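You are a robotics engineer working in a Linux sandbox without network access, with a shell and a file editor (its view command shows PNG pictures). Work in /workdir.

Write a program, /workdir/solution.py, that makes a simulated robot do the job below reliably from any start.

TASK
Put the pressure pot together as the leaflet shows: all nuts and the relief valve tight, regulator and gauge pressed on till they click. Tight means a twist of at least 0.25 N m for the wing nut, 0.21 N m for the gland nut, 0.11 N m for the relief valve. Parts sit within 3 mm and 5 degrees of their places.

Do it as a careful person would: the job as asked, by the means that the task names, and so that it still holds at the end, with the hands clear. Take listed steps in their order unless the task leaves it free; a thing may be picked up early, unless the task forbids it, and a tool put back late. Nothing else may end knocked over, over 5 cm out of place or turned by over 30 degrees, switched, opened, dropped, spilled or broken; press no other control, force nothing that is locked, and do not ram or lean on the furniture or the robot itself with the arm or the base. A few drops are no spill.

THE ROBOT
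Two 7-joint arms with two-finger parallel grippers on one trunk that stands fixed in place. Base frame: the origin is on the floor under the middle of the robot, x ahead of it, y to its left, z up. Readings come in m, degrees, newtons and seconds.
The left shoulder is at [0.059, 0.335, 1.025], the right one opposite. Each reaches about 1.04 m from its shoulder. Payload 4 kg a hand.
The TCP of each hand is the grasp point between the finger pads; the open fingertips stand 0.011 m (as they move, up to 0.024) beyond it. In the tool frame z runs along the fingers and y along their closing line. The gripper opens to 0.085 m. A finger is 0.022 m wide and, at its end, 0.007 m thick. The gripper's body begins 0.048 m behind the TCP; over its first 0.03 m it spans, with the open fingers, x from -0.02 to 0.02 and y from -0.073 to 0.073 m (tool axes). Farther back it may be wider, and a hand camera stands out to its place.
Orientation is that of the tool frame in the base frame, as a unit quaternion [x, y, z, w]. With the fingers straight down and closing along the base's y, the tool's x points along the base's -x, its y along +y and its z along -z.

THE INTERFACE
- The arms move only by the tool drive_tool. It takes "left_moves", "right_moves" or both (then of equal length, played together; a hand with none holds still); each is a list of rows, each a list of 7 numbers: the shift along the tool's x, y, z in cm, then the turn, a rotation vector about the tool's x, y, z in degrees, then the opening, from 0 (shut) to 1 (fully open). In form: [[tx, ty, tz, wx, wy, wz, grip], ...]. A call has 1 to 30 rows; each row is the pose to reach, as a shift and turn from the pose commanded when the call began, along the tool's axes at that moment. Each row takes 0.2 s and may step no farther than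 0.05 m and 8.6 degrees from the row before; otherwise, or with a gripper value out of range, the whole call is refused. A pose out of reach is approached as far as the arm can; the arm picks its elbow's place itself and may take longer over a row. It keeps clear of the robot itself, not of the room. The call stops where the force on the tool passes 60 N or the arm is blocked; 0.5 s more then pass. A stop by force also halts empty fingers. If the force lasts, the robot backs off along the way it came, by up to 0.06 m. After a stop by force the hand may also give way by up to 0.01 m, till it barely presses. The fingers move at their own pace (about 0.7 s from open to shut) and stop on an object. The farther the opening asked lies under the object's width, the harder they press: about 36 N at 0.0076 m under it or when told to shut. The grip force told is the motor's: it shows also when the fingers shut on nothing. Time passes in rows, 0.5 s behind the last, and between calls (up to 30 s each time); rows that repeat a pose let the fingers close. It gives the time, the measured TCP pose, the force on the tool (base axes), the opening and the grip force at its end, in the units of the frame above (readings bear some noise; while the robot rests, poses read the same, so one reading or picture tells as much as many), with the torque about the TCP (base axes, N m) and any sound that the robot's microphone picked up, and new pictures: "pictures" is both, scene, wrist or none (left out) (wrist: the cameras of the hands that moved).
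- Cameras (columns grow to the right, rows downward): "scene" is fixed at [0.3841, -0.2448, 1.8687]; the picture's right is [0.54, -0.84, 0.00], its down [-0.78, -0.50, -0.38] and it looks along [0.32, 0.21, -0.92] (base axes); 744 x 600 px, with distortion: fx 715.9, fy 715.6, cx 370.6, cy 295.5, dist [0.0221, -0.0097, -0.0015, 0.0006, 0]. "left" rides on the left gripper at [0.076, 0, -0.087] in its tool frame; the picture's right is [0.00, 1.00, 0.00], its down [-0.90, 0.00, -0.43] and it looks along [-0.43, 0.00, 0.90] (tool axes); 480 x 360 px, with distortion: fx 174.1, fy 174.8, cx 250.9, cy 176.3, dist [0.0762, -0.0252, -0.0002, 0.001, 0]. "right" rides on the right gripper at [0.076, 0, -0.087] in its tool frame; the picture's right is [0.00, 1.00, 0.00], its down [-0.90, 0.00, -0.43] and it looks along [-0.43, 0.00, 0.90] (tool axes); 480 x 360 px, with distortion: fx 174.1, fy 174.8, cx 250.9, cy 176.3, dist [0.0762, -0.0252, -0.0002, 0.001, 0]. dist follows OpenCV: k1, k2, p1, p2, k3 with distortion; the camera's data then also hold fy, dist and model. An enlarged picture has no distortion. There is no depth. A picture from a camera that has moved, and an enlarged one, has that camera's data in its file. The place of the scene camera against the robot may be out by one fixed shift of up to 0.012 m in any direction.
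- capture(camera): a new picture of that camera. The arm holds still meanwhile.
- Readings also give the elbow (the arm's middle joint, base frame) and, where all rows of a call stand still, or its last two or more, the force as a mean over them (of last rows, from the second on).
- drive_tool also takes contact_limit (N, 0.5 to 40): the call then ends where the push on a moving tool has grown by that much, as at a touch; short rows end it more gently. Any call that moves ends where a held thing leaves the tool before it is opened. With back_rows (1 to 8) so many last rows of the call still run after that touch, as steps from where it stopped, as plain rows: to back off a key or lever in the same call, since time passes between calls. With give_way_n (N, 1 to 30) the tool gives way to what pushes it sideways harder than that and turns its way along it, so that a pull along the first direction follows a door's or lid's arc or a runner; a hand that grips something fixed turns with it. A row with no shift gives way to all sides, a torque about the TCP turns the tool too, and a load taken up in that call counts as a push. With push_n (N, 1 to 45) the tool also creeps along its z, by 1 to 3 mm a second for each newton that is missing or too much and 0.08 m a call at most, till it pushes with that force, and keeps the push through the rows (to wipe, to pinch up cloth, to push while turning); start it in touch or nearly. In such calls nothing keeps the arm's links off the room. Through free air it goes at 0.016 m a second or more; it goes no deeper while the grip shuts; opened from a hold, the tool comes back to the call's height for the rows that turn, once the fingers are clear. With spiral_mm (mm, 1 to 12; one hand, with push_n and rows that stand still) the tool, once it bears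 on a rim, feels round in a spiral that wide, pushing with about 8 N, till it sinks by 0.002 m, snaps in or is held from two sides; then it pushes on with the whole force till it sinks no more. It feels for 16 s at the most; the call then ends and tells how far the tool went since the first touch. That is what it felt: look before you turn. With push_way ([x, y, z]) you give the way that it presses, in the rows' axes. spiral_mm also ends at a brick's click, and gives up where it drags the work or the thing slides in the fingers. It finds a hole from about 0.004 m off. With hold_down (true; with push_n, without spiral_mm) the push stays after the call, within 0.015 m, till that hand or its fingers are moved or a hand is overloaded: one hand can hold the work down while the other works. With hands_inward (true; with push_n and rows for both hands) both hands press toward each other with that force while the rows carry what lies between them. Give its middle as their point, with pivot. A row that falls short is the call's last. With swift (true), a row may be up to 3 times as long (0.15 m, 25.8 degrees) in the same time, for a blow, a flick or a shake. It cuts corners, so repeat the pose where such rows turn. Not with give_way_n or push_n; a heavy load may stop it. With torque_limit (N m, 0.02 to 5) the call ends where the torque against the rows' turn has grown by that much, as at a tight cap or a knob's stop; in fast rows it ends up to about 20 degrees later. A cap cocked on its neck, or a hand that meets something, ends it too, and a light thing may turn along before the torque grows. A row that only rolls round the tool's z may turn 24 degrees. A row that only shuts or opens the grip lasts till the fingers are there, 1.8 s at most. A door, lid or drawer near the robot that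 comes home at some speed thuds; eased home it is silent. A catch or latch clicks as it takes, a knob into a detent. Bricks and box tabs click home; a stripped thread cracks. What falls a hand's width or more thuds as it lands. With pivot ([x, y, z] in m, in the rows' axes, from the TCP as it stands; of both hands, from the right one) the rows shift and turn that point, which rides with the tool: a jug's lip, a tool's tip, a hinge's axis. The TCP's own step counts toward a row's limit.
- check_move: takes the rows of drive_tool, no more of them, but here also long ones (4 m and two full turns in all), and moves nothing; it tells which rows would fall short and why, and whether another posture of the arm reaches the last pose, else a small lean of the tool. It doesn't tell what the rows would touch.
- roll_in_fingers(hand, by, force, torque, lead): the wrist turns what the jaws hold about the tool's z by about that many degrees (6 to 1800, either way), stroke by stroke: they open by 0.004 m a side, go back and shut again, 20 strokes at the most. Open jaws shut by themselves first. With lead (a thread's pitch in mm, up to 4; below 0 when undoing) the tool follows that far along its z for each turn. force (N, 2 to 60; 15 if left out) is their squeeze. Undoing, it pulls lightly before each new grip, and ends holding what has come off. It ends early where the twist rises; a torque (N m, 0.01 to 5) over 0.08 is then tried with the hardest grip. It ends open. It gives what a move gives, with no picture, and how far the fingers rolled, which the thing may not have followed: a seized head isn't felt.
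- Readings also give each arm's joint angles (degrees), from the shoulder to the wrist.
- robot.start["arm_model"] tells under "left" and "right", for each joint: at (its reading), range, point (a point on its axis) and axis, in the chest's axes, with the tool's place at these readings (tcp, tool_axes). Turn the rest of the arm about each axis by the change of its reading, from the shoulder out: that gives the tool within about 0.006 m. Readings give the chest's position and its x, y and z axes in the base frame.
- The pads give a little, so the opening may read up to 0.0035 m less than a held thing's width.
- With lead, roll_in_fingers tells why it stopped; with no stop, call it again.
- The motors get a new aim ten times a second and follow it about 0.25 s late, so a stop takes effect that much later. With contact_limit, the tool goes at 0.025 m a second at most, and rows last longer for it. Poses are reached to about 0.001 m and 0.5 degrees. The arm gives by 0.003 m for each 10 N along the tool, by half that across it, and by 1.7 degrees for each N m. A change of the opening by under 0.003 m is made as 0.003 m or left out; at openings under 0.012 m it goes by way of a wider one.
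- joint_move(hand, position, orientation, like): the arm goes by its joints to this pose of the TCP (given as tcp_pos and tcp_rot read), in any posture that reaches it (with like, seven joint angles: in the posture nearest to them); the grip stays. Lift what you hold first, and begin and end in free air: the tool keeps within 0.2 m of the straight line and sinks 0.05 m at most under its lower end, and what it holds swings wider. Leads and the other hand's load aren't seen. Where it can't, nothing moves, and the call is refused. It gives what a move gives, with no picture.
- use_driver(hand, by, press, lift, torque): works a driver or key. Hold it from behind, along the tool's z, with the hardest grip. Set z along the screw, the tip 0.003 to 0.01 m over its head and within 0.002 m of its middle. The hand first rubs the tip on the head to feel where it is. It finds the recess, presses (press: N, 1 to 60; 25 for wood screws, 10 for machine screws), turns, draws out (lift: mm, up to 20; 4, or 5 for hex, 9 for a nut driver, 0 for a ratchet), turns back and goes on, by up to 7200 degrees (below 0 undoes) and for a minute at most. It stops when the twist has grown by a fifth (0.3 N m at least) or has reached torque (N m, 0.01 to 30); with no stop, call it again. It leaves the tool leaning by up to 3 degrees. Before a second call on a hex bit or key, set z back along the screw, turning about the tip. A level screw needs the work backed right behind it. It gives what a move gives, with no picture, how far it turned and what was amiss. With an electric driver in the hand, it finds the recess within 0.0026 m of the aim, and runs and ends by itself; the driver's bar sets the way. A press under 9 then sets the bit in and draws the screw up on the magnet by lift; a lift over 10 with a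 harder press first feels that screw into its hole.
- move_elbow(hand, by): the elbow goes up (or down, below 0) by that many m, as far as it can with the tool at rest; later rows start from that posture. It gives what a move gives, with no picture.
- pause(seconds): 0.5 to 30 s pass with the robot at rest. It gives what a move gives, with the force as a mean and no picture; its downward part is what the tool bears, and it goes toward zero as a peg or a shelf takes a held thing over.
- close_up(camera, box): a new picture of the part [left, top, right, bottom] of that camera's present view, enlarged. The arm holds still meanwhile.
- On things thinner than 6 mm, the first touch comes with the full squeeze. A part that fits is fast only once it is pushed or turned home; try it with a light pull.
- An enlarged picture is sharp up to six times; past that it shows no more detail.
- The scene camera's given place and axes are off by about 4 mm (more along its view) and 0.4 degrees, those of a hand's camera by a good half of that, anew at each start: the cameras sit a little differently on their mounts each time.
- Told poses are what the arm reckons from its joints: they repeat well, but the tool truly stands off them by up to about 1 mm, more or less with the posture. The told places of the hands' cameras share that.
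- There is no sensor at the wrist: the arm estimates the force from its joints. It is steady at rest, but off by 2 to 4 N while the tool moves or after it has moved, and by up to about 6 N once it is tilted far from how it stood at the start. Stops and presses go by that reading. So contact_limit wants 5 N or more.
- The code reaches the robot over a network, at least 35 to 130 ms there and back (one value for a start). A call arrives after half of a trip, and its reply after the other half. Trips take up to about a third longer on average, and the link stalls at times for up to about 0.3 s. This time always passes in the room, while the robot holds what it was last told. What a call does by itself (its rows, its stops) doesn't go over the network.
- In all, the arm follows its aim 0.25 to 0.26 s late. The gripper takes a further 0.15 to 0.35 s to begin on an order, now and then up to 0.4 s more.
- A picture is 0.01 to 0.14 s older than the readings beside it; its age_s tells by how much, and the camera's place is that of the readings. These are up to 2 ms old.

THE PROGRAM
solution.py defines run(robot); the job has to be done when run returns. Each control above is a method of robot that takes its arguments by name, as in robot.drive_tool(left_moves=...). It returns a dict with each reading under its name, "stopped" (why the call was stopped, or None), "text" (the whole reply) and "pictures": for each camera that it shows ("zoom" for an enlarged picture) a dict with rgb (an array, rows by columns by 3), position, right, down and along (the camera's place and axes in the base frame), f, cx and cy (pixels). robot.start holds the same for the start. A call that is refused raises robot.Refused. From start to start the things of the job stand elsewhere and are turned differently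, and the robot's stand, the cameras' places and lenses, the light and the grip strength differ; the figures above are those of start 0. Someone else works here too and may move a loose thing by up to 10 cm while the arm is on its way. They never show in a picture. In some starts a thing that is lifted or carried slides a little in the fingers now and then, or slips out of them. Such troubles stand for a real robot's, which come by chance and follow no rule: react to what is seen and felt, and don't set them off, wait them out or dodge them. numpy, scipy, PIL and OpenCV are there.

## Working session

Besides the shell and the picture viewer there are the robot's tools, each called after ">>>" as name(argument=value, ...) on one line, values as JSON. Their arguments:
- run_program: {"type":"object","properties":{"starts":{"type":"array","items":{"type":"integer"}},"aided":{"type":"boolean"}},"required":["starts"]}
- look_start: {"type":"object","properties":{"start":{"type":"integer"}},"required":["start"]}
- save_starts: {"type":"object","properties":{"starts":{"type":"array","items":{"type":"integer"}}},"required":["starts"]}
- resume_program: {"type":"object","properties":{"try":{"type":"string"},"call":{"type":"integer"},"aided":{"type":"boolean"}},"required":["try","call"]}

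Start 0 reads:
t: 0.0
left_tcp_pos: [0.4947, 0.225, 1.0392]
left_tcp_rot: [0.0, 1.0, 0.0, 0.0]
left_contact_force: [0.0, 0.0, 0.0]
left_moment: [0.0, 0.0, 0.0]
left_finger_gap: 0.0851
left_grasp_force: 0.1
left_joint angles: [-12.2, 24.2, -39.0, 82.7, 15.3, 78.4, 152.6]
left_elbow: [0.2238, 0.372, 1.41]
right_tcp_pos: [0.4255, -0.1735, 1.111]
right_tcp_rot: [0.0, 1.0, 0.0, 0.0]
right_contact_force: [0.0, 0.0, 0.0]
right_moment: [0.0, 0.0, 0.0]
right_finger_gap: 0.0851
right_grasp_force: 0.0
right_joint angles: [-11.8, 16.9, -48.2, 80.4, 12.5, 88.2, 144.5]
right_elbow: [0.174, -0.3611, 1.429]
chest position: [-0.0001, -0.0, 1.0247]
chest axes: [[1.0, 0.0, 0.0], [0.0, 1.0, 0.0], [0.0, 0.0, 1.0]]
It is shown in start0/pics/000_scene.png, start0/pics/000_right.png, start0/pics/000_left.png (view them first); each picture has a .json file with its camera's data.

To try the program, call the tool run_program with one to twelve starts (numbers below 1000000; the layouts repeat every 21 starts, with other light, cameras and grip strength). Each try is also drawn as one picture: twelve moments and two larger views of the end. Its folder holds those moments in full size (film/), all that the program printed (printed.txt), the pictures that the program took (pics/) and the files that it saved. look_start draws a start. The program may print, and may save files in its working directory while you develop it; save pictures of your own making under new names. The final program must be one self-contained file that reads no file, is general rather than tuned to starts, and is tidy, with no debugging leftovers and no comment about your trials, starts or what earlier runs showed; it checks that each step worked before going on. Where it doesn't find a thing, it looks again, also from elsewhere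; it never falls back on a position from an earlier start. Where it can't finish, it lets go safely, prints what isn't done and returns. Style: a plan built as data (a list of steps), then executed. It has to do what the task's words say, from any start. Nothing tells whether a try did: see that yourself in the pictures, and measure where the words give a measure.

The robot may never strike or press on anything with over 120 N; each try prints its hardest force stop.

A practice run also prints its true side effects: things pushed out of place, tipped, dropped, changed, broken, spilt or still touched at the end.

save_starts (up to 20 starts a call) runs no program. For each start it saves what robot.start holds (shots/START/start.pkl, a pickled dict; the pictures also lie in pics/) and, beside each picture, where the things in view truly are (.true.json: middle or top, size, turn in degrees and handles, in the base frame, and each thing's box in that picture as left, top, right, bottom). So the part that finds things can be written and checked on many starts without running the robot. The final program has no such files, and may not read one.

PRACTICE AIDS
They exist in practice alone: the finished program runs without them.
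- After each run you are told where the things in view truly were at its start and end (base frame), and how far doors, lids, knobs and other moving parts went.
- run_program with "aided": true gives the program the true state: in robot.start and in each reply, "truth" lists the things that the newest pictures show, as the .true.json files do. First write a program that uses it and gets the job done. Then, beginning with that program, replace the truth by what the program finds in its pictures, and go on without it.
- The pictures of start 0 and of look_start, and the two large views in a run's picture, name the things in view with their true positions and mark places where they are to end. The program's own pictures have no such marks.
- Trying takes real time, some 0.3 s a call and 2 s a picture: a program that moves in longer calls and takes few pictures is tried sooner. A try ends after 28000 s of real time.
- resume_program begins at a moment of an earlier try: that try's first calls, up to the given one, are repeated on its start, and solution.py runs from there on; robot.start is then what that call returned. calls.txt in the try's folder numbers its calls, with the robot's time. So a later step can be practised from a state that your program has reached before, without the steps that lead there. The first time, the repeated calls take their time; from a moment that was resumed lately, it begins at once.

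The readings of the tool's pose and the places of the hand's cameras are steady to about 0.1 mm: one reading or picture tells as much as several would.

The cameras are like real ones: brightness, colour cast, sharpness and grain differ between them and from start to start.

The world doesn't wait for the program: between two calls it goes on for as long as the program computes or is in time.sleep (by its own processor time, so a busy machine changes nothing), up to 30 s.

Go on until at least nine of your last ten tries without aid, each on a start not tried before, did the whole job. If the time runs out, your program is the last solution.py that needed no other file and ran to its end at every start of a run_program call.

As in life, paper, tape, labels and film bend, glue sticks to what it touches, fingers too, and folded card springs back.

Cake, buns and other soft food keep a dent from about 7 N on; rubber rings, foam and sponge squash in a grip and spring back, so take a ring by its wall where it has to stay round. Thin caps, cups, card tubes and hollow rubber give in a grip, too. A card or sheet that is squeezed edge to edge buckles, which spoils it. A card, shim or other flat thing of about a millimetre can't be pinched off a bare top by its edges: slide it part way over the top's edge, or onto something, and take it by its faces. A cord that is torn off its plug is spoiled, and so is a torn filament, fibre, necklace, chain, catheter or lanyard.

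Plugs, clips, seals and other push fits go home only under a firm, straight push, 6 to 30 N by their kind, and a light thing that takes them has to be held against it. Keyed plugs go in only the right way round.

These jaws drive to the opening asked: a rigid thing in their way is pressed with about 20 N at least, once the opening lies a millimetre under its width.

```bash
cd /workdir; ls -laR . | head -50; nproc; free -g; python3 -c "import numpy, scipy, cv2, PIL; print(numpy.__version__, scipy.__version__, cv2.__version__, PIL.__version__)"; python3 --version
```

```text
.:
total 16
drwxr-xr-x  4 agent agent 4096 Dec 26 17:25 .
drwxr-xr-x 22 root  root  4096 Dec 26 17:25 ..
drwxr-xr-x  2 agent agent 4096 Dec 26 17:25 pics
drwxr-xr-x  3 agent agent 4096 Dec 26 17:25 start0

./pics:
total 8
drwxr-xr-x 2 agent agent 4096 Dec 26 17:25 .
drwxr-xr-x 4 agent agent 4096 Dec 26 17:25 ..

./start0:
total 12
drwxr-xr-x 3 agent agent 4096 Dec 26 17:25 .
drwxr-xr-x 4 agent agent 4096 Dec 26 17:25 ..
drwxr-xr-x 2 agent agent 4096 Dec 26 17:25 pics

./start0/pics:
total 1184
drwxr-xr-x 2 agent agent   4096 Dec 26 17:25 .
drwxr-xr-x 3 agent agent   4096 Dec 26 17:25 ..
-rw-r--r-- 1 agent agent    275 Jan  1  1970 000_left.json
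-rw-r--r-- 1 agent agent 279633 Jan  1  1970 000_left.png
-rw-r--r-- 1 agent agent    273 Jan  1  1970 000_right.json
-rw-r--r-- 1 agent agent 274589 Jan  1  1970 000_right.png
-rw-r--r-- 1 agent agent    277 Jan  1  1970 000_scene.json
-rw-r--r-- 1 agent agent 627426 Jan  1  1970 000_scene.png
2
               total        used        free      shared  buff/cache   available
Mem:               3           0           3           0           0           3
Swap:              0           0           0
2.3.5 1.16.1 4.12.0 12.3.0
Python 3.13.15
```

View /workdir/start0/pics/000_scene.png

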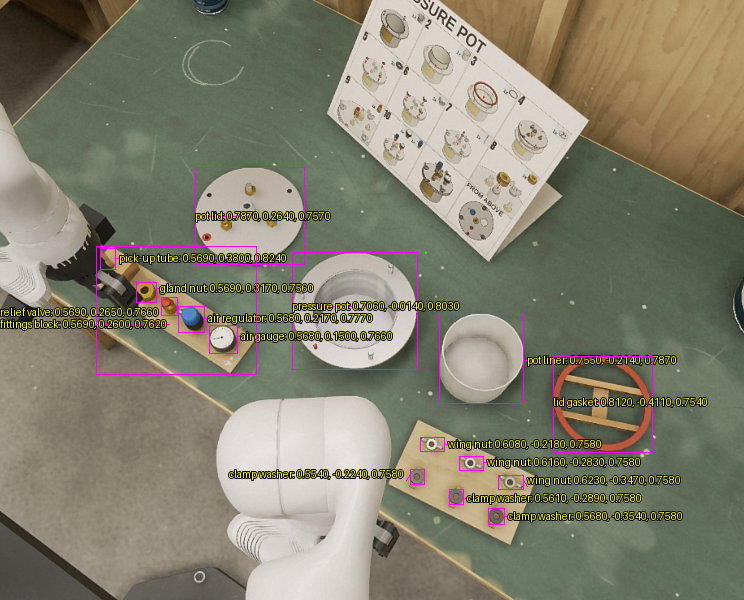

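View /workdir/start0/pics/000_right.png

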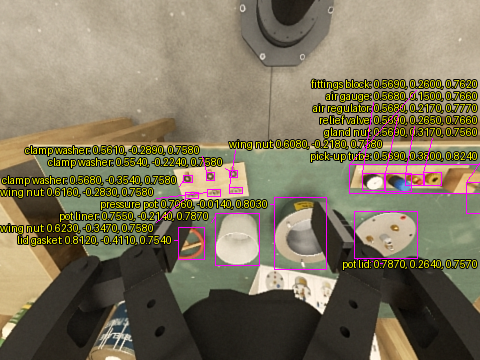

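View /workdir/start0/pics/000_left.png

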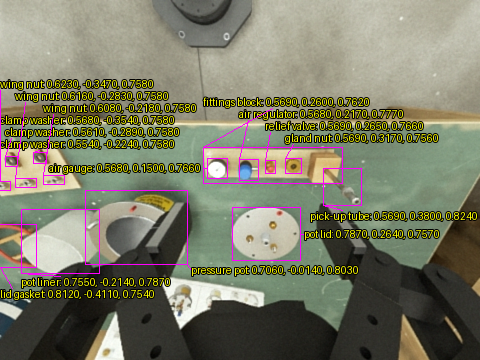

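>>> save_starts(starts=[0,1,2,3,4,5,6,7,8,9,10,11,12,13,14,15,16,17,18,19])

```text
shots/0: start.pkl, pics/000_scene.true.json, pics/000_right.true.json, pics/000_left.true.json
shots/1: start.pkl, pics/000_scene.true.json, pics/000_right.true.json, pics/000_left.true.json
shots/2: start.pkl, pics/000_scene.true.json, pics/000_right.true.json, pics/000_left.true.json
shots/3: start.pkl, pics/000_scene.true.json, pics/000_right.true.json, pics/000_left.true.json
shots/4: start.pkl, pics/000_scene.true.json, pics/000_right.true.json, pics/000_left.true.json
shots/5: start.pkl, pics/000_scene.true.json, pics/000_right.true.json, pics/000_left.true.json
shots/6: start.pkl, pics/000_scene.true.json, pics/000_right.true.json, pics/000_left.true.json
shots/7: start.pkl, pics/000_scene.true.json, pics/000_right.true.json, pics/000_left.true.json
shots/8: start.pkl, pics/000_scene.true.json, pics/000_right.true.json, pics/000_left.true.json
shots/9: start.pkl, pics/000_scene.true.json, pics/000_right.true.json, pics/000_left.true.json
shots/10: start.pkl, pics/000_scene.true.json, pics/000_right.true.json, pics/000_left.true.json
shots/11: start.pkl, pics/000_scene.true.json, pics/000_right.true.json, pics/000_left.true.json
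shots/12: start.pkl, pics/000_scene.true.json, pics/000_right.true.json, pics/000_left.true.json
shots/13: start.pkl, pics/000_scene.true.json, pics/000_right.true.json, pics/000_left.true.json
shots/14: start.pkl, pics/000_scene.true.json, pics/000_right.true.json, pics/000_left.true.json
shots/15: start.pkl, pics/000_scene.true.json, pics/000_right.true.json, pics/000_left.true.json
shots/16: start.pkl, pics/000_scene.true.json, pics/000_right.true.json, pics/000_left.true.json
shots/17: start.pkl, pics/000_scene.true.json, pics/000_right.true.json, pics/000_left.true.json
shots/18: start.pkl, pics/000_scene.true.json, pics/000_right.true.json, pics/000_left.true.json
shots/19: start.pkl, pics/000_scene.true.json, pics/000_right.true.json, pics/000_left.true.json
```

```bash
cd /workdir; cat start0/pics/*.json; ls -R shots | head -30; cat shots/0/pics/*scene.true.json
```

```text
{"position": [0.4191, 0.2249, 1.1268], "right": [-0.0005, 1.0, -0.0006], "down": [0.9021, 0.0007, 0.4315], "along": [0.4315, -0.0003, -0.9021], "f": 174.1, "cx": 250.9, "cy": 176.3, "fy": 174.8, "dist": [0.0762, -0.0252, -0.0002, 0.001, 0], "model": "radial", "age_s": 0.035}{"position": [0.3507, -0.1728, 1.198], "right": [-0.0004, 1.0, 0.0006], "down": [0.9022, 0.0002, 0.4314], "along": [0.4314, 0.0007, -0.9022], "f": 174.1, "cx": 250.9, "cy": 176.3, "fy": 174.8, "dist": [0.0762, -0.0252, -0.0002, 0.001, 0], "model": "radial", "age_s": 0.035}{"position": [0.3841, -0.2448, 1.8687], "right": [0.5414, -0.8408, 0.0], "down": [-0.7771, -0.5004, -0.3818], "along": [0.321, 0.2067, -0.9242], "f": 715.9, "cx": 370.6, "cy": 295.5, "fy": 715.6, "dist": [0.0221, -0.0097, -0.0015, 0.0006, 0], "model": "radial", "age_s": 0.083}shots:
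0
1
10
11
12
13
14
15
16
17
18
19
2
3
4
5
6
7
8
9

shots/0:
pics
start.pkl

shots/0/pics:
000_left.json
000_left.png
000_left.true.json
{"time_s": 0.0, "things": [{"name": "pressure pot", "centre": [0.706, -0.014, 0.803], "size": [0.192, 0.192, 0.126], "yaw": -100.0, "tilt": 0, "foot_top_z": [0.74, 0.865], "box": [292, 252, 417, 369]}, {"name": "pot liner", "centre": [0.755, -0.214, 0.787], "size": [0.122, 0.122, 0.095], "yaw": -103.0, "tilt": 0, "foot_top_z": [0.74, 0.835], "box": [439, 313, 523, 403]}, {"name": "lid gasket", "centre": [0.812, -0.411, 0.754], "size": [0.153, 0.153, 0.004], "yaw": -69.0, "tilt": 0, "foot_top_z": [0.752, 0.756], "box": [553, 356, 652, 452]}, {"name": "pot lid", "centre": [0.787, 0.264, 0.757], "size": [0.192, 0.192, 0.034], "yaw": -114.0, "tilt": 0, "foot_top_z": [0.74, 0.774], "box": [195, 167, 304, 264]}, {"name": "pick-up tube", "centre": [0.569, 0.38, 0.824], "size": [0.018, 0.018, 0.152], "yaw": -90.0, "tilt": 0, "foot_top_z": [0.748, 0.9], "box": [100, 248, 115, 269]}, {"name": "clamp washer", "centre": [0.554, -0.224, 0.758], "size": [0.022, 0.022, 0.004], "yaw": -83.0, "tilt": 0, "foot_top_z": [0.756, 0.76], "box": [410, 469, 424, 484]}, {"name": "clamp washer", "centre": [0.561, -0.289, 0.758], "size": [0.022, 0.022, 0.004], "yaw": -83.0, "tilt": 0, "foot_top_z": [0.756, 0.76], "box": [449, 489, 463, 504]}, {"name": "clamp washer", "centre": [0.568, -0.354, 0.758], "size": [0.022, 0.022, 0.004], "yaw": -83.0, "tilt": 0, "foot_top_z": [0.756, 0.76], "box": [488, 508, 504, 524]}, {"name": "wing nut", "centre": [0.608, -0.218, 0.758], "size": [0.038, 0.017, 0.02], "yaw": -83.0, "tilt": 0, "foot_top_z": [0.748, 0.768], "box": [420, 437, 444, 451]}, {"name": "wing nut", "centre": [0.616, -0.283, 0.758], "size": [0.038, 0.017, 0.02], "yaw":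 -83.0, "tilt": 0, "foot_top_z": [0.748, 0.768], "box": [459, 456, 483, 470]}, {"name": "wing nut", "centre": [0.623, -0.347, 0.758], "size": [0.038, 0.017, 0.02], "yaw": -83.0, "tilt": 0, "foot_top_z": [0.748, 0.768], "box": [498, 475, 523, 489]}, {"name": "gland nut", "centre": [0.569, 0.317, 0.756], "size": [0.031, 0.031, 0.016], "yaw": -90.0, "tilt": 0, "foot_top_z": [0.748, 0.763], "box": [136, 282, 156, 302]}, {"name": "relief valve", "centre": [0.569, 0.265, 0.766], "size": [0.02, 0.02, 0.036], "yaw": -90.0, "tilt": 0, "foot_top_z": [0.748, 0.784], "box": [161, 297, 177, 315]}, {"name": "air regulator", "centre": [0.568, 0.217, 0.777], "size": [0.043, 0.03, 0.058], "yaw": -90.0, "tilt": 0, "foot_top_z": [0.748, 0.806], "box": [178, 306, 204, 332]}, {"name": "air gauge", "centre": [0.568, 0.15, 0.766], "size": [0.041, 0.041, 0.037], "yaw": -90.0, "tilt": 0, "foot_top_z": [0.748, 0.785], "box": [209, 325, 237, 353]}, {"name": "fittings block", "centre": [0.569, 0.26, 0.762], "size": [0.29, 0.07, 0.045], "yaw": -90.0, "tilt": 0, "foot_top_z": [0.74, 0.785], "box": [96, 246, 256, 374]}]}
```

>>> save_starts(starts=[20,21,22,23,24,25,26,27,28,29,30,31,32,33,34,35,36,37,38,39])

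```text
shots/20: start.pkl, pics/000_scene.true.json, pics/000_right.true.json, pics/000_left.true.json
shots/21: start.pkl, pics/000_scene.true.json, pics/000_right.true.json, pics/000_left.true.json
shots/22: start.pkl, pics/000_scene.true.json, pics/000_right.true.json, pics/000_left.true.json
shots/23: start.pkl, pics/000_scene.true.json, pics/000_right.true.json, pics/000_left.true.json
shots/24: start.pkl, pics/000_scene.true.json, pics/000_right.true.json, pics/000_left.true.json
shots/25: start.pkl, pics/000_scene.true.json, pics/000_right.true.json, pics/000_left.true.json
shots/26: start.pkl, pics/000_scene.true.json, pics/000_right.true.json, pics/000_left.true.json
shots/27: start.pkl, pics/000_scene.true.json, pics/000_right.true.json, pics/000_left.true.json
shots/28: start.pkl, pics/000_scene.true.json, pics/000_right.true.json, pics/000_left.true.json
shots/29: start.pkl, pics/000_scene.true.json, pics/000_right.true.json, pics/000_left.true.json
shots/30: start.pkl, pics/000_scene.true.json, pics/000_right.true.json, pics/000_left.true.json
shots/31: start.pkl, pics/000_scene.true.json, pics/000_right.true.json, pics/000_left.true.json
shots/32: start.pkl, pics/000_scene.true.json, pics/000_right.true.json, pics/000_left.true.json
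shots/33: start.pkl, pics/000_scene.true.json, pics/000_right.true.json, pics/000_left.true.json
shots/34: start.pkl, pics/000_scene.true.json, pics/000_right.true.json, pics/000_left.true.json
shots/35: start.pkl, pics/000_scene.true.json, pics/000_right.true.json, pics/000_left.true.json
shots/36: start.pkl, pics/000_scene.true.json, pics/000_right.true.json, pics/000_left.true.json
shots/37: start.pkl, pics/000_scene.true.json, pics/000_right.true.json, pics/000_left.true.json
shots/38: start.pkl, pics/000_scene.true.json, pics/000_right.true.json, pics/000_left.true.json
shots/39: start.pkl, pics/000_scene.true.json, pics/000_right.true.json, pics/000_left.true.json
```

```bash
cd /workdir; cat > /tmp/m.py <<'E'
import pickle, json, numpy as np, cv2
s=pickle.load(open('shots/0/start.pkl','rb'))
for k,v in s.items():
    if k=='pictures':
        for c,p in v.items(): print(c,{a:(b.shape if hasattr(b,'shape') else b) for a,b in p.items()})
    else: print(k,':',v)
ims=[cv2.imread(f'shots/{i}/pics/000_scene.png') for i in range(20)]
for j in range(0,20,6):
    sub=ims[j:j+6]
    while len(sub)<6: sub.append(np.zeros_like(ims[0]))
    cv2.imwrite(f'/tmp/sheet{j//6}.png',np.vstack([np.hstack(sub[:3]),np.hstack(sub[3:])]))
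E
python3 /tmp/m.py
```

```text
stopped : None
text : t: 0.0
left_tcp_pos: [0.4947, 0.225, 1.0392]
left_tcp_rot: [0.0, 1.0, 0.0, 0.0]
left_contact_force: [0.0, 0.0, 0.0]
left_moment: [0.0, 0.0, 0.0]
left_finger_gap: 0.0851
left_grasp_force: 0.1
left_joint angles: [-12.2, 24.2, -39.0, 82.7, 15.3, 78.4, 152.6]
left_elbow: [0.2238, 0.372, 1.41]
right_tcp_pos: [0.4255, -0.1735, 1.111]
right_tcp_rot: [0.0, 1.0, 0.0, 0.0]
right_contact_force: [0.0, 0.0, 0.0]
right_moment: [0.0, 0.0, 0.0]
right_finger_gap: 0.0851
right_grasp_force: 0.0
right_joint angles: [-11.8, 16.9, -48.2, 80.4, 12.5, 88.2, 144.5]
right_elbow: [0.174, -0.3611, 1.429]
chest position: [-0.0001, -0.0, 1.0247]
chest axes: [[1.0, 0.0, 0.0], [0.0, 1.0, 0.0], [0.0, 0.0, 1.0]]
t : 0.0
left_tcp_pos : [0.4947, 0.225, 1.0392]
left_tcp_rot : [0.0, 1.0, 0.0, 0.0]
left_contact_force : [0.0, 0.0, 0.0]
left_moment : [0.0, 0.0, 0.0]
left_finger_gap : 0.0851
left_grasp_force : 0.1
left_joint angles : [-12.2, 24.2, -39.0, 82.7, 15.3, 78.4, 152.6]
left_elbow : [0.2238, 0.372, 1.41]
right_tcp_pos : [0.4255, -0.1735, 1.111]
right_tcp_rot : [0.0, 1.0, 0.0, 0.0]
right_contact_force : [0.0, 0.0, 0.0]
right_moment : [0.0, 0.0, 0.0]
right_finger_gap : 0.0851
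right_grasp_force : 0.0
right_joint angles : [-11.8, 16.9, -48.2, 80.4, 12.5, 88.2, 144.5]
right_elbow : [0.174, -0.3611, 1.429]
chest position : [-0.0001, -0.0, 1.0247]
chest axes : [[1.0, 0.0, 0.0], [0.0, 1.0, 0.0], [0.0, 0.0, 1.0]]
scene {'position': (3,), 'right': (3,), 'down': (3,), 'along': (3,), 'f': 715.9, 'cx': 370.6, 'cy': 295.5, 'fy': 715.6, 'dist': (5,), 'model': 'radial', 'age_s': 0.083, 'rgb': (600, 744, 3)}
right {'position': (3,), 'right': (3,), 'down': (3,), 'along': (3,), 'f': 174.1, 'cx': 250.9, 'cy': 176.3, 'fy': 174.8, 'dist': (5,), 'model': 'radial', 'age_s': 0.035, 'rgb': (360, 480, 3)}
left {'position': (3,), 'right': (3,), 'down': (3,), 'along': (3,), 'f': 174.1, 'cx': 250.9, 'cy': 176.3, 'fy': 174.8, 'dist': (5,), 'model': 'radial', 'age_s': 0.035, 'rgb': (360, 480, 3)}
arm_model : {'left': {'at': [-12.2, 24.23, -38.95, 82.7, 15.27, 78.39, 152.63], 'range': [[-175.0, 175.0], [-126.0, 126.0], [-175.0, 175.0], [2.0, 145.0], [-175.0, 175.0], [-117.0, 117.0], [-175.0, 175.0]], 'point': [[0.06, 0.33, -0.1284], [0.0589, 0.3353, 0.0], [0.1419, 0.3597, 0.1919], [0.2237, 0.3724, 0.3854], [0.4026, 0.273, 0.3452], [0.4947, 0.2252, 0.3239], [0.4948, 0.225, 0.1565]], 'axis': [[0.0, 0.0, -1.0], [-0.2114, 0.9774, 0.0], [0.4011, 0.0867, 0.9119], [0.396, 0.8813, -0.258], [0.8703, -0.4498, -0.2007], [0.4592, 0.8884, 0.0001], [0.0006, -0.0003, -1.0]], 'slides': [False, False, False, False, False, False, False], 'tcp': [0.4948, 0.2249, 0.0144], 'tool_axes': [[-1.0, -0.0006, -0.0006], [-0.0006, 1.0, -0.0003], [0.0006, -0.0003, -1.0]]}, 'right': {'at': [-11.83, 16.87, -48.18, 80.37, 12.47, 88.2, 144.53], 'range': [[-175.0, 175.0], [-126.0, 126.0], [-175.0, 175.0], [2.0, 145.0], [-175.0, 175.0], [-117.0, 117.0], [-175.0, 175.0]], 'point': [[0.06, -0.33, -0.1284], [0.0589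, -0.3353, 0.0], [0.1173, -0.354, 0.2013], [0.1735, -0.3614, 0.404], [0.3396, -0.2354, 0.399], [0.4257, -0.1738, 0.3958], [0.4257, -0.1736, 0.2283]], 'axis': [[0.0, 0.0, 1.0], [0.2051, 0.9787, 0.0], [-0.284, 0.0595, -0.957], [-0.5613, 0.7988, 0.2162], [-0.8139, -0.5802, 0.0306], [-0.5805, 0.8143, 0.0003], [-0.0005, -0.0007, 1.0]], 'slides': [False, False, False, False, False, False, False], 'tcp': [0.4257, -0.1734, 0.0863], 'tool_axes': [[-1.0, -0.0002, -0.0005], [-0.0002, 1.0, 0.0008], [0.0005, 0.0007, -1.0]]}}
```

View /tmp/sheet0.png

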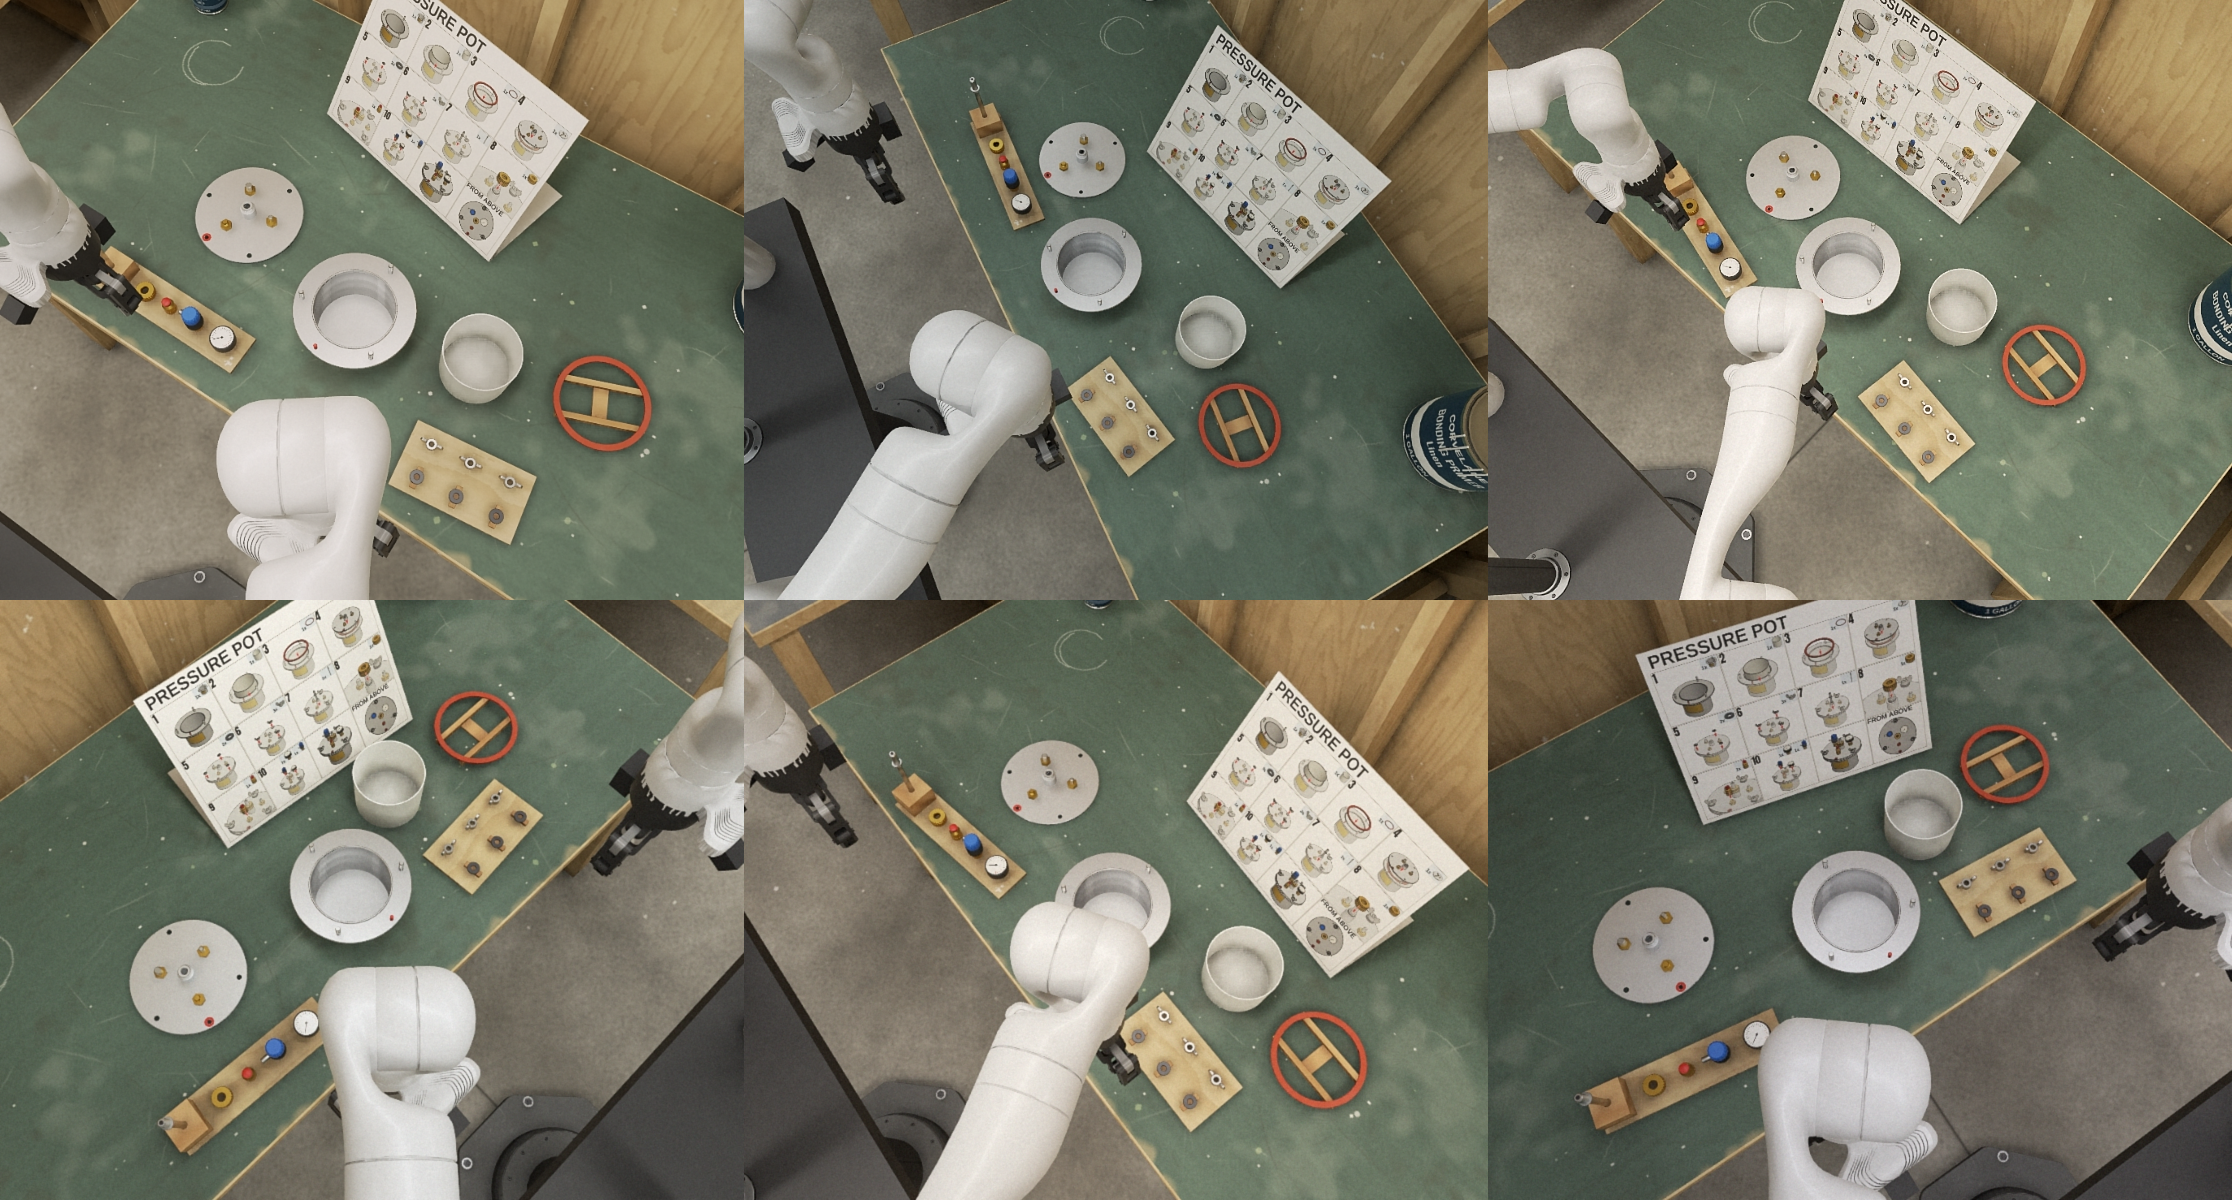

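View /tmp/sheet1.png

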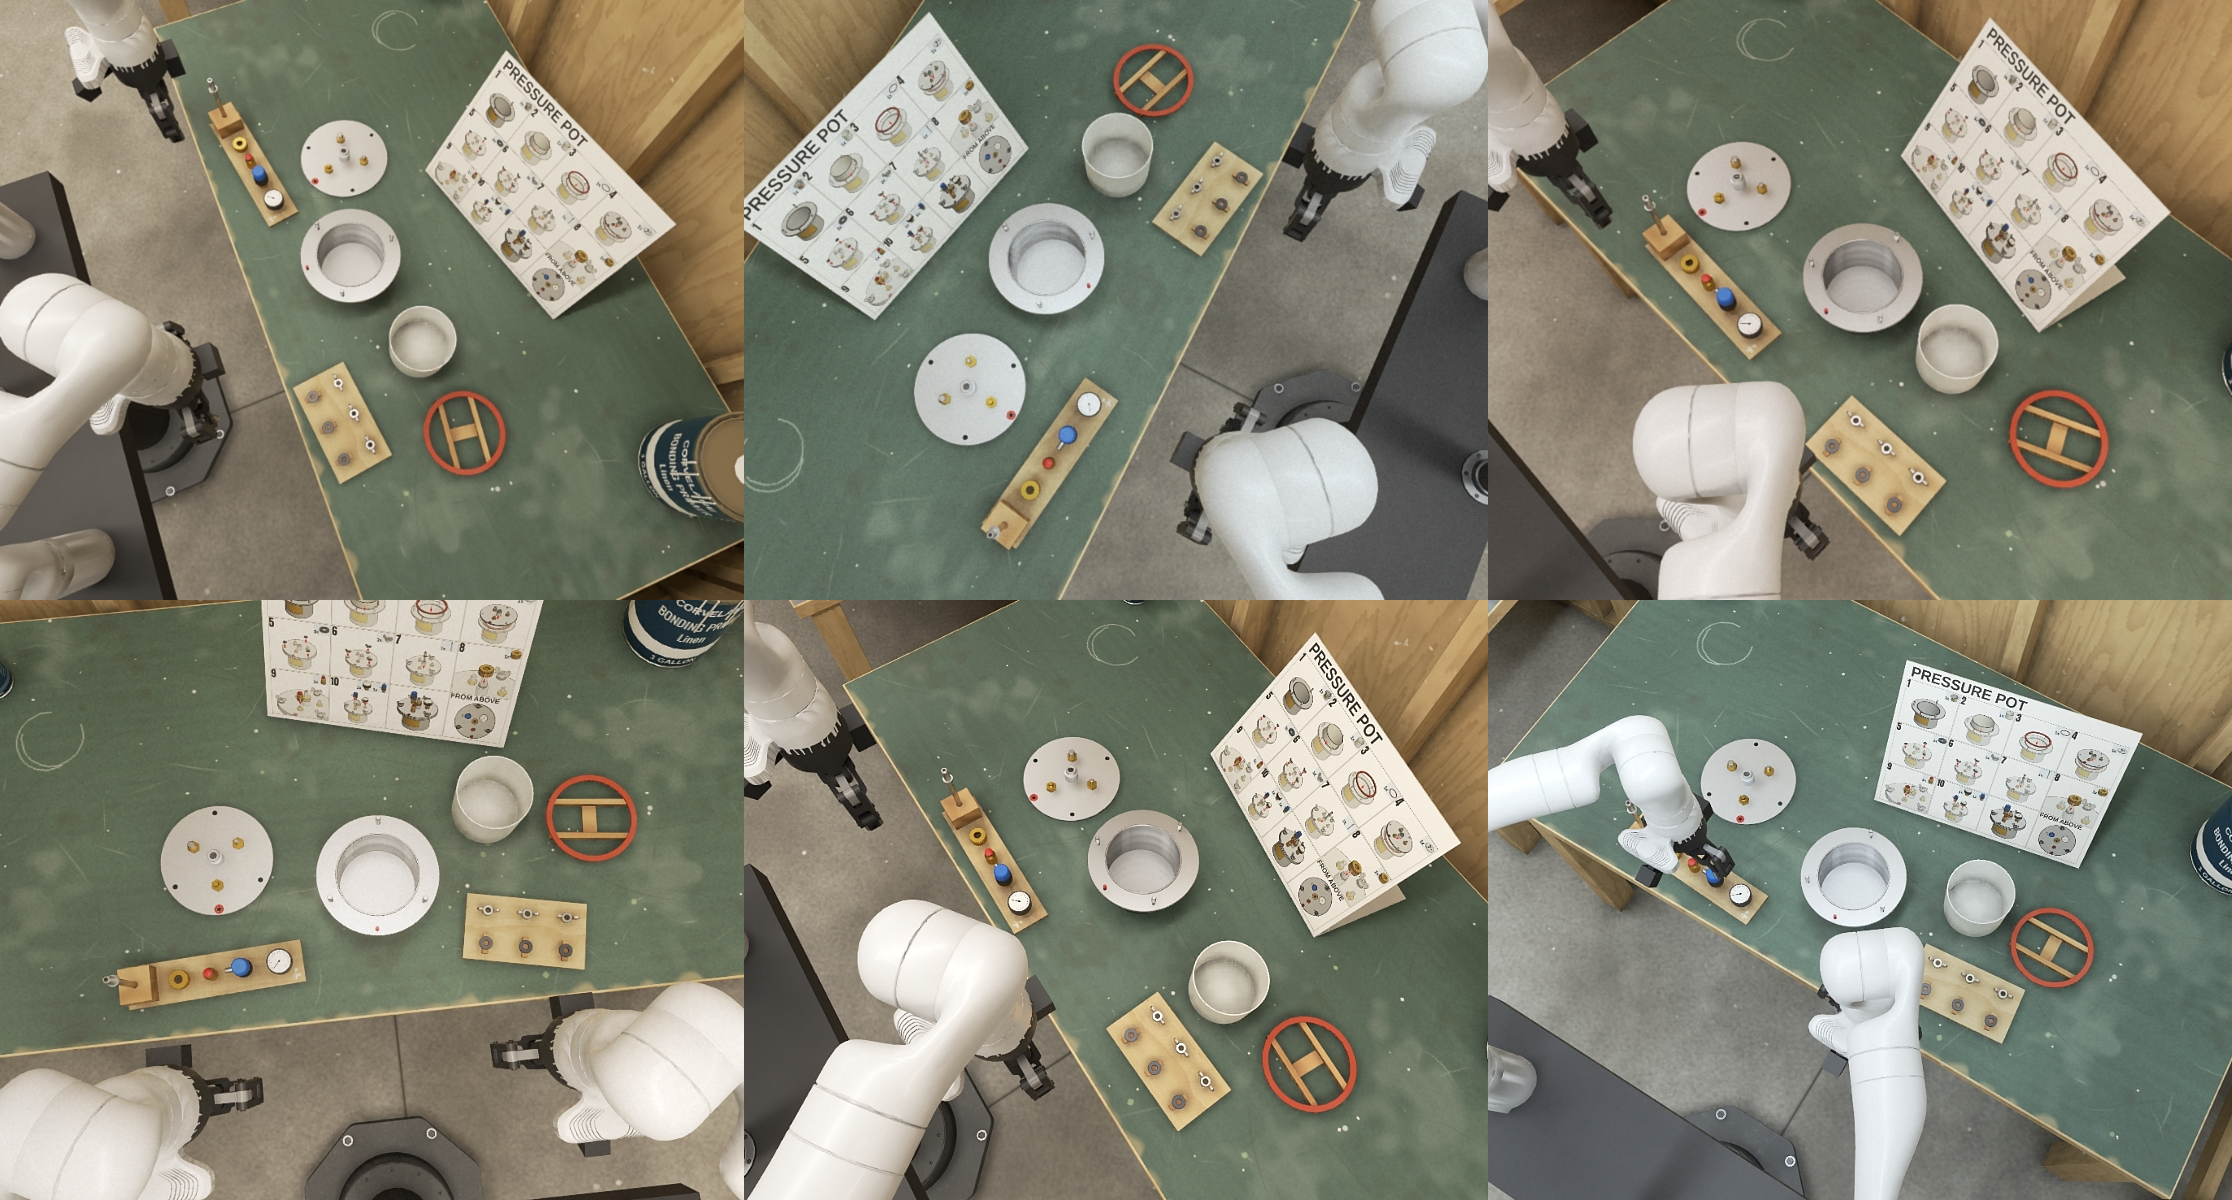

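```bash
cd /workdir; cat > /tmp/m.py <<'E'
import pickle, json, numpy as np, cv2
for i in range(24):
    s=pickle.load(open(f'shots/{i}/start.pkl','rb'))
    th={}
    for c in ['scene','left','right']:
        for t in json.load(open(f'shots/{i}/pics/000_{c}.true.json'))['things']:
            th[(t['name'],tuple(t['centre']))]=t
    print(i, s['left_tcp_pos'], s['right_tcp_pos'], s['chest position'], np.round(s['pictures']['scene']['position'],2))
    print('    ',' | '.join(f"{t['name'].split()[-1]} {t['centre'][0]:.2f},{t['centre'][1]:.2f},{t['yaw']:.0f}" for t in th.values() if t['name'] not in('relief valve','air regulator','gland nut')), 'z',list(th.values())[0]['foot_top_z'])
E
python3 /tmp/m.py
```

```text
0 [0.4947, 0.225, 1.0392] [0.4255, -0.1735, 1.111] [-0.0001, -0.0, 1.0247] [ 0.38 -0.24  1.87]
     pot 0.71,-0.01,-100 | liner 0.76,-0.21,-103 | gasket 0.81,-0.41,-69 | lid 0.79,0.26,-114 | tube 0.57,0.38,-90 | washer 0.55,-0.22,-83 | washer 0.56,-0.29,-83 | washer 0.57,-0.35,-83 | nut 0.61,-0.22,-83 | nut 0.62,-0.28,-83 | nut 0.62,-0.35,-83 | gauge 0.57,0.15,-90 | block 0.57,0.26,-90 z [0.74, 0.865]
1 [0.4238, 0.1781, 1.0661] [0.4779, -0.2594, 1.0806] [0.0, -0.0001, 1.0249] [ 0.53 -0.37  1.81]
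     pot 0.67,-0.01,-75 | liner 0.81,-0.22,-91 | gasket 0.79,-0.40,-97 | lid 0.78,0.26,-88 | tube 0.63,0.43,-94 | washer 0.56,-0.22,-80 | washer 0.57,-0.28,-80 | washer 0.58,-0.34,-80 | nut 0.61,-0.21,-80 | nut 0.62,-0.27,-80 | nut 0.64,-0.34,-80 | gauge 0.61,0.20,-94 | board 0.60,-0.28,-80 z [0.74, 0.865]
2 [0.4949, 0.2233, 1.0322] [0.4359, -0.147, 1.05] [0.0001, -0.0002, 1.0248] [ 0.31 -0.38  2.16]
     pot 0.68,-0.01,-80 | liner 0.78,-0.21,-93 | gasket 0.81,-0.39,-100 | lid 0.77,0.23,-79 | tube 0.60,0.39,-104 | washer 0.56,-0.22,-98 | washer 0.55,-0.28,-98 | washer 0.54,-0.34,-98 | nut 0.61,-0.22,-98 | nut 0.60,-0.29,-98 | nut 0.59,-0.35,-98 | gauge 0.54,0.16,-104 | block 0.57,0.27,-104 z [0.74, 0.865]
3 [0.4252, 0.1747, 1.0754] [0.4137, -0.2013, 1.1232] [0.0001, 0.0, 1.0249] [0.38 0.25 1.85]
     pot 0.68,0.00,-86 | liner 0.78,-0.18,-91 | gasket 0.77,-0.40,-89 | lid 0.77,0.28,-106 | tube 0.59,0.42,-93 | washer 0.58,-0.19,-85 | washer 0.59,-0.25,-85 | washer 0.59,-0.32,-85 | nut 0.64,-0.18,-85 | nut 0.64,-0.25,-85 | nut 0.65,-0.31,-85 | gauge 0.57,0.19,-93 | block 0.58,0.30,-93 z [0.74, 0.865]
4 [0.4072, 0.214, 1.1181] [0.5047, -0.201, 1.0436] [-0.0, 0.0001, 1.0248] [ 0.43 -0.34  1.84]
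     pot 0.68,-0.01,-84 | liner 0.78,-0.22,-90 | gasket 0.79,-0.41,-92 | lid 0.77,0.30,-83 | tube 0.54,0.42,-81 | washer 0.59,-0.20,-91 | washer 0.59,-0.26,-91 | washer 0.59,-0.33,-91 | nut 0.64,-0.20,-91 | nut 0.64,-0.26,-91 | nut 0.64,-0.33,-91 | gauge 0.58,0.19,-81 | board 0.61,-0.26,-91 z [0.74, 0.865]
5 [0.4319, 0.1579, 1.0879] [0.4152, -0.1989, 1.1357] [0.0001, 0.0001, 1.0247] [0.39 0.17 1.85]
     pot 0.67,-0.01,-89 | liner 0.76,-0.20,-95 | gasket 0.78,-0.39,-94 | lid 0.83,0.27,-88 | tube 0.64,0.44,-98 | washer 0.58,-0.20,-94 | washer 0.58,-0.26,-94 | washer 0.57,-0.33,-94 | nut 0.64,-0.20,-94 | nut 0.63,-0.27,-94 | nut 0.63,-0.33,-94 | gauge 0.60,0.21,-98 | block 0.62,0.32,-98 z [0.74, 0.865]
6 [0.4869, 0.2413, 1.0663] [0.4113, -0.2046, 1.1016] [0.0002, -0.0001, 1.025] [ 0.58 -0.37  1.82]
     pot 0.69,-0.01,-92 | liner 0.76,-0.21,-79 | gasket 0.77,-0.39,-99 | lid 0.78,0.25,-69 | tube 0.56,0.42,-82 | washer 0.53,-0.22,-84 | washer 0.53,-0.28,-84 | washer 0.54,-0.35,-84 | nut 0.58,-0.21,-84 | nut 0.59,-0.28,-84 | nut 0.59,-0.34,-84 | gauge 0.60,0.19,-82 | block 0.58,0.30,-82 z [0.74, 0.865]
7 [0.406, 0.2164, 1.1201] [0.4396, -0.135, 1.1021] [0.0001, -0.0001, 1.0247] [0.5  0.25 1.85]
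     pot 0.76,0.03,-98 | liner 0.75,-0.21,-91 | gasket 0.77,-0.40,-107 | lid 0.78,0.27,-95 | tube 0.61,0.43,-97 | washer 0.55,-0.16,-99 | washer 0.54,-0.23,-99 | washer 0.53,-0.29,-99 | nut 0.61,-0.17,-99 | nut 0.60,-0.24,-99 | nut 0.58,-0.30,-99 | gauge 0.58,0.20,-97 | board 0.57,-0.23,-99 z [0.74, 0.865]
8 [0.4866, 0.2419, 1.0678] [0.4039, -0.2203, 1.0945] [0.0001, -0.0, 1.0249] [ 0.41 -0.35  1.85]
     pot 0.74,-0.02,-87 | liner 0.77,-0.20,-87 | gasket 0.79,-0.41,-67 | lid 0.75,0.30,-93 | tube 0.58,0.30,-92 | washer 0.53,-0.17,-88 | washer 0.53,-0.23,-88 | washer 0.53,-0.30,-88 | nut 0.58,-0.17,-88 | nut 0.58,-0.23,-88 | nut 0.59,-0.30,-88 | gauge 0.57,0.07,-92 | block 0.57,0.18,-92 z [0.74, 0.865]
9 [0.4129, 0.202, 1.1052] [0.4212, -0.1844, 1.0843] [0.0, -0.0, 1.0246] [0.47 0.01 1.84]
     pot 0.69,-0.02,-97 | liner 0.81,-0.22,-91 | gasket 0.77,-0.40,-96 | lid 0.77,0.24,-91 | tube 0.57,0.38,-87 | washer 0.58,-0.19,-102 | washer 0.57,-0.25,-102 | washer 0.55,-0.32,-102 | nut 0.63,-0.20,-102 | nut 0.62,-0.26,-102 | nut 0.61,-0.33,-102 | gauge 0.58,0.15,-87 | board 0.59,-0.26,-102 z [0.74, 0.865]
10 [0.4164, 0.1945, 1.1363] [0.4281, -0.1684, 1.1132] [0.0, -0.0, 1.0249] [ 0.46 -0.32  1.82]
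     pot 0.75,0.03,-83 | liner 0.75,-0.22,-90 | gasket 0.80,-0.39,-94 | lid 0.76,0.29,-91 | tube 0.55,0.33,-91 | washer 0.58,-0.20,-88 | washer 0.58,-0.26,-88 | washer 0.58,-0.33,-88 | nut 0.63,-0.19,-88 | nut 0.64,-0.26,-88 | nut 0.64,-0.32,-88 | gauge 0.54,0.10,-91 | block 0.54,0.21,-91 z [0.74, 0.865]
11 [0.5122, 0.1812, 1.032] [0.4201, -0.1875, 1.0986] [0.0001, 0.0001, 1.0248] [ 0.23 -0.27  2.19]
     pot 0.67,-0.01,-81 | liner 0.77,-0.22,-93 | gasket 0.77,-0.38,-90 | lid 0.77,0.30,-67 | tube 0.57,0.40,-94 | washer 0.58,-0.22,-85 | washer 0.58,-0.28,-85 | washer 0.59,-0.35,-85 | nut 0.63,-0.21,-85 | nut 0.64,-0.28,-85 | nut 0.64,-0.34,-85 | gauge 0.55,0.17,-94 | block 0.56,0.28,-94 z [0.74, 0.865]
12 [0.4401, 0.1336, 1.1018] [0.4101, -0.2077, 1.1214] [-0.0001, -0.0, 1.0248] [0.4  0.18 1.83]
     pot 0.74,-0.01,-76 | liner 0.72,-0.21,-100 | gasket 0.76,-0.39,-80 | lid 0.77,0.26,-86 | tube 0.55,0.37,-92 | washer 0.53,-0.22,-84 | washer 0.54,-0.28,-84 | washer 0.54,-0.35,-84 | nut 0.58,-0.21,-84 | nut 0.59,-0.28,-84 | nut 0.60,-0.34,-84 | gauge 0.55,0.14,-92 | block 0.55,0.25,-92 z [0.74, 0.865]
13 [0.5161, 0.1694, 1.0345] [0.4337, -0.1528, 1.098] [0.0001, -0.0, 1.0247] [ 0.55 -0.18  1.88]
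     pot 0.75,-0.00,-84 | liner 0.78,-0.21,-117 | gasket 0.72,-0.42,-92 | lid 0.76,0.25,-94 | tube 0.57,0.33,-93 | washer 0.54,-0.18,-92 | washer 0.54,-0.25,-92 | washer 0.54,-0.31,-92 | nut 0.60,-0.19,-92 | nut 0.59,-0.25,-92 | nut 0.59,-0.32,-92 | gauge 0.56,0.10,-93 | block 0.57,0.21,-93 z [0.74, 0.865]
14 [0.4831, 0.2485, 1.0547] [0.4264, -0.1711, 1.0743] [0.0, 0.0001, 1.0248] [0.46 0.09 1.88]
     pot 0.76,0.02,-77 | liner 0.80,-0.20,-115 | gasket 0.76,-0.42,-108 | lid 0.77,0.27,-73 | tube 0.59,0.42,-93 | washer 0.55,-0.19,-94 | washer 0.55,-0.26,-94 | washer 0.54,-0.32,-94 | nut 0.61,-0.20,-94 | nut 0.60,-0.26,-94 | nut 0.60,-0.33,-94 | gauge 0.57,0.19,-93 | block 0.58,0.30,-93 z [0.74, 0.865]
15 [0.4277, 0.1692, 1.0966] [0.5117, -0.1832, 1.0465] [0.0, -0.0001, 1.0248] [0.44 0.28 1.84]
     pot 0.68,-0.01,-96 | liner 0.75,-0.21,-100 | gasket 0.76,-0.42,-120 | lid 0.75,0.30,-83 | tube 0.58,0.38,-96 | washer 0.54,-0.20,-85 | washer 0.55,-0.26,-85 | washer 0.55,-0.33,-85 | nut 0.59,-0.20,-85 | nut 0.60,-0.26,-85 | nut 0.60,-0.32,-85 | gauge 0.56,0.15,-96 | board 0.57,-0.26,-85 z [0.74, 0.865]
16 [0.4842, 0.2448, 1.0395] [0.4349, -0.1484, 1.128] [0.0, 0.0, 1.0248] [ 0.35 -0.24  1.88]
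     pot 0.71,-0.02,-95 | liner 0.74,-0.22,-87 | gasket 0.76,-0.42,-73 | lid 0.80,0.27,-91 | tube 0.57,0.37,-81 | washer 0.56,-0.18,-96 | washer 0.55,-0.25,-96 | washer 0.55,-0.31,-96 | nut 0.61,-0.19,-96 | nut 0.61,-0.26,-96 | nut 0.60,-0.32,-96 | gauge 0.61,0.14,-81 | block 0.59,0.25,-81 z [0.74, 0.865]
17 [0.4035, 0.2199, 1.1097] [0.485, -0.2455, 1.0324] [-0.0001, -0.0, 1.0247] [ 0.5  -0.01  1.91]
     pot 0.76,0.02,-93 | liner 0.87,-0.20,-75 | gasket 0.75,-0.39,-87 | lid 0.76,0.29,-104 | tube 0.58,0.38,-90 | washer 0.54,-0.20,-83 | washer 0.55,-0.26,-83 | washer 0.56,-0.33,-83 | nut 0.60,-0.19,-83 | nut 0.61,-0.26,-83 | nut 0.61,-0.32,-83 | gauge 0.58,0.15,-90 | board 0.58,-0.26,-83 z [0.74, 0.865]
18 [0.4207, 0.1856, 1.0954] [0.4356, -0.1469, 1.0572] [-0.0002, -0.0, 1.0249] [0.43 0.01 1.86]
     pot 0.68,-0.02,-82 | liner 0.76,-0.21,-85 | gasket 0.83,-0.38,-85 | lid 0.83,0.26,-85 | tube 0.59,0.43,-75 | washer 0.56,-0.21,-84 | washer 0.56,-0.28,-84 | washer 0.57,-0.34,-84 | nut 0.61,-0.21,-84 | nut 0.62,-0.27,-84 | nut 0.63,-0.34,-84 | gauge 0.66,0.21,-75 | board 0.59,-0.27,-84 z [0.74, 0.865]
19 [0.4822, 0.2515, 1.0806] [0.4366, -0.1454, 1.0592] [-0.0001, 0.0, 1.0247] [ 0.48 -0.04  1.87]
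     pot 0.76,-0.02,-101 | liner 0.77,-0.22,-87 | gasket 0.81,-0.39,-86 | lid 0.76,0.22,-93 | tube 0.60,0.43,-95 | washer 0.59,-0.19,-88 | washer 0.59,-0.26,-88 | washer 0.59,-0.32,-88 | nut 0.64,-0.19,-88 | nut 0.65,-0.26,-88 | nut 0.65,-0.32,-88 | gauge 0.59,0.20,-95 | block 0.59,0.31,-95 z [0.74, 0.865]
20 [0.4379, 0.1402, 1.0648] [0.4129, -0.2028, 1.1142] [0.0002, 0.0, 1.0247] [0.51 0.03 1.89]
     pot 0.69,-0.00,-82 | liner 0.82,-0.21,-93 | gasket 0.82,-0.41,-78 | lid 0.76,0.26,-79 | tube 0.58,0.43,-88 | washer 0.55,-0.21,-88 | washer 0.55,-0.27,-88 | washer 0.56,-0.34,-88 | nut 0.61,-0.20,-88 | nut 0.61,-0.27,-88 | nut 0.61,-0.34,-88 | gauge 0.59,0.20,-88 | block 0.59,0.31,-88 z [0.74, 0.865]
21 [0.4134, 0.201, 1.1322] [0.507, -0.195, 1.0453] [-0.0001, 0.0001, 1.0249] [0.44 0.16 1.88]
     pot 0.71,-0.01,-100 | liner 0.76,-0.21,-103 | gasket 0.81,-0.41,-69 | lid 0.79,0.26,-114 | tube 0.57,0.38,-90 | washer 0.55,-0.22,-83 | washer 0.56,-0.29,-83 | washer 0.57,-0.35,-83 | nut 0.61,-0.22,-83 | nut 0.62,-0.28,-83 | nut 0.62,-0.35,-83 | gauge 0.57,0.15,-90 | board 0.59,-0.29,-83 z [0.74, 0.865]
22 [0.5024, 0.2068, 1.0315] [0.5006, -0.211, 1.0421] [0.0, 0.0, 1.0247] [ 0.39 -0.43  2.14]
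     pot 0.67,-0.01,-75 | liner 0.81,-0.22,-91 | gasket 0.79,-0.40,-97 | lid 0.78,0.26,-88 | tube 0.63,0.43,-94 | washer 0.56,-0.22,-80 | washer 0.57,-0.28,-80 | washer 0.58,-0.34,-80 | nut 0.61,-0.21,-80 | nut 0.62,-0.27,-80 | nut 0.64,-0.34,-80 | gauge 0.61,0.20,-94 | board 0.60,-0.28,-80 z [0.74, 0.865]
23 [0.4912, 0.232, 1.0639] [0.424, -0.1781, 1.0636] [-0.0001, -0.0001, 1.0248] [ 0.4  -0.34  1.82]
     pot 0.68,-0.01,-80 | liner 0.78,-0.21,-93 | gasket 0.81,-0.39,-100 | lid 0.77,0.23,-79 | tube 0.60,0.39,-104 | washer 0.56,-0.22,-98 | washer 0.55,-0.28,-98 | washer 0.54,-0.34,-98 | nut 0.61,-0.22,-98 | nut 0.60,-0.29,-98 | nut 0.59,-0.35,-98 | gauge 0.54,0.16,-104 | block 0.57,0.27,-104 z [0.74, 0.865]
```

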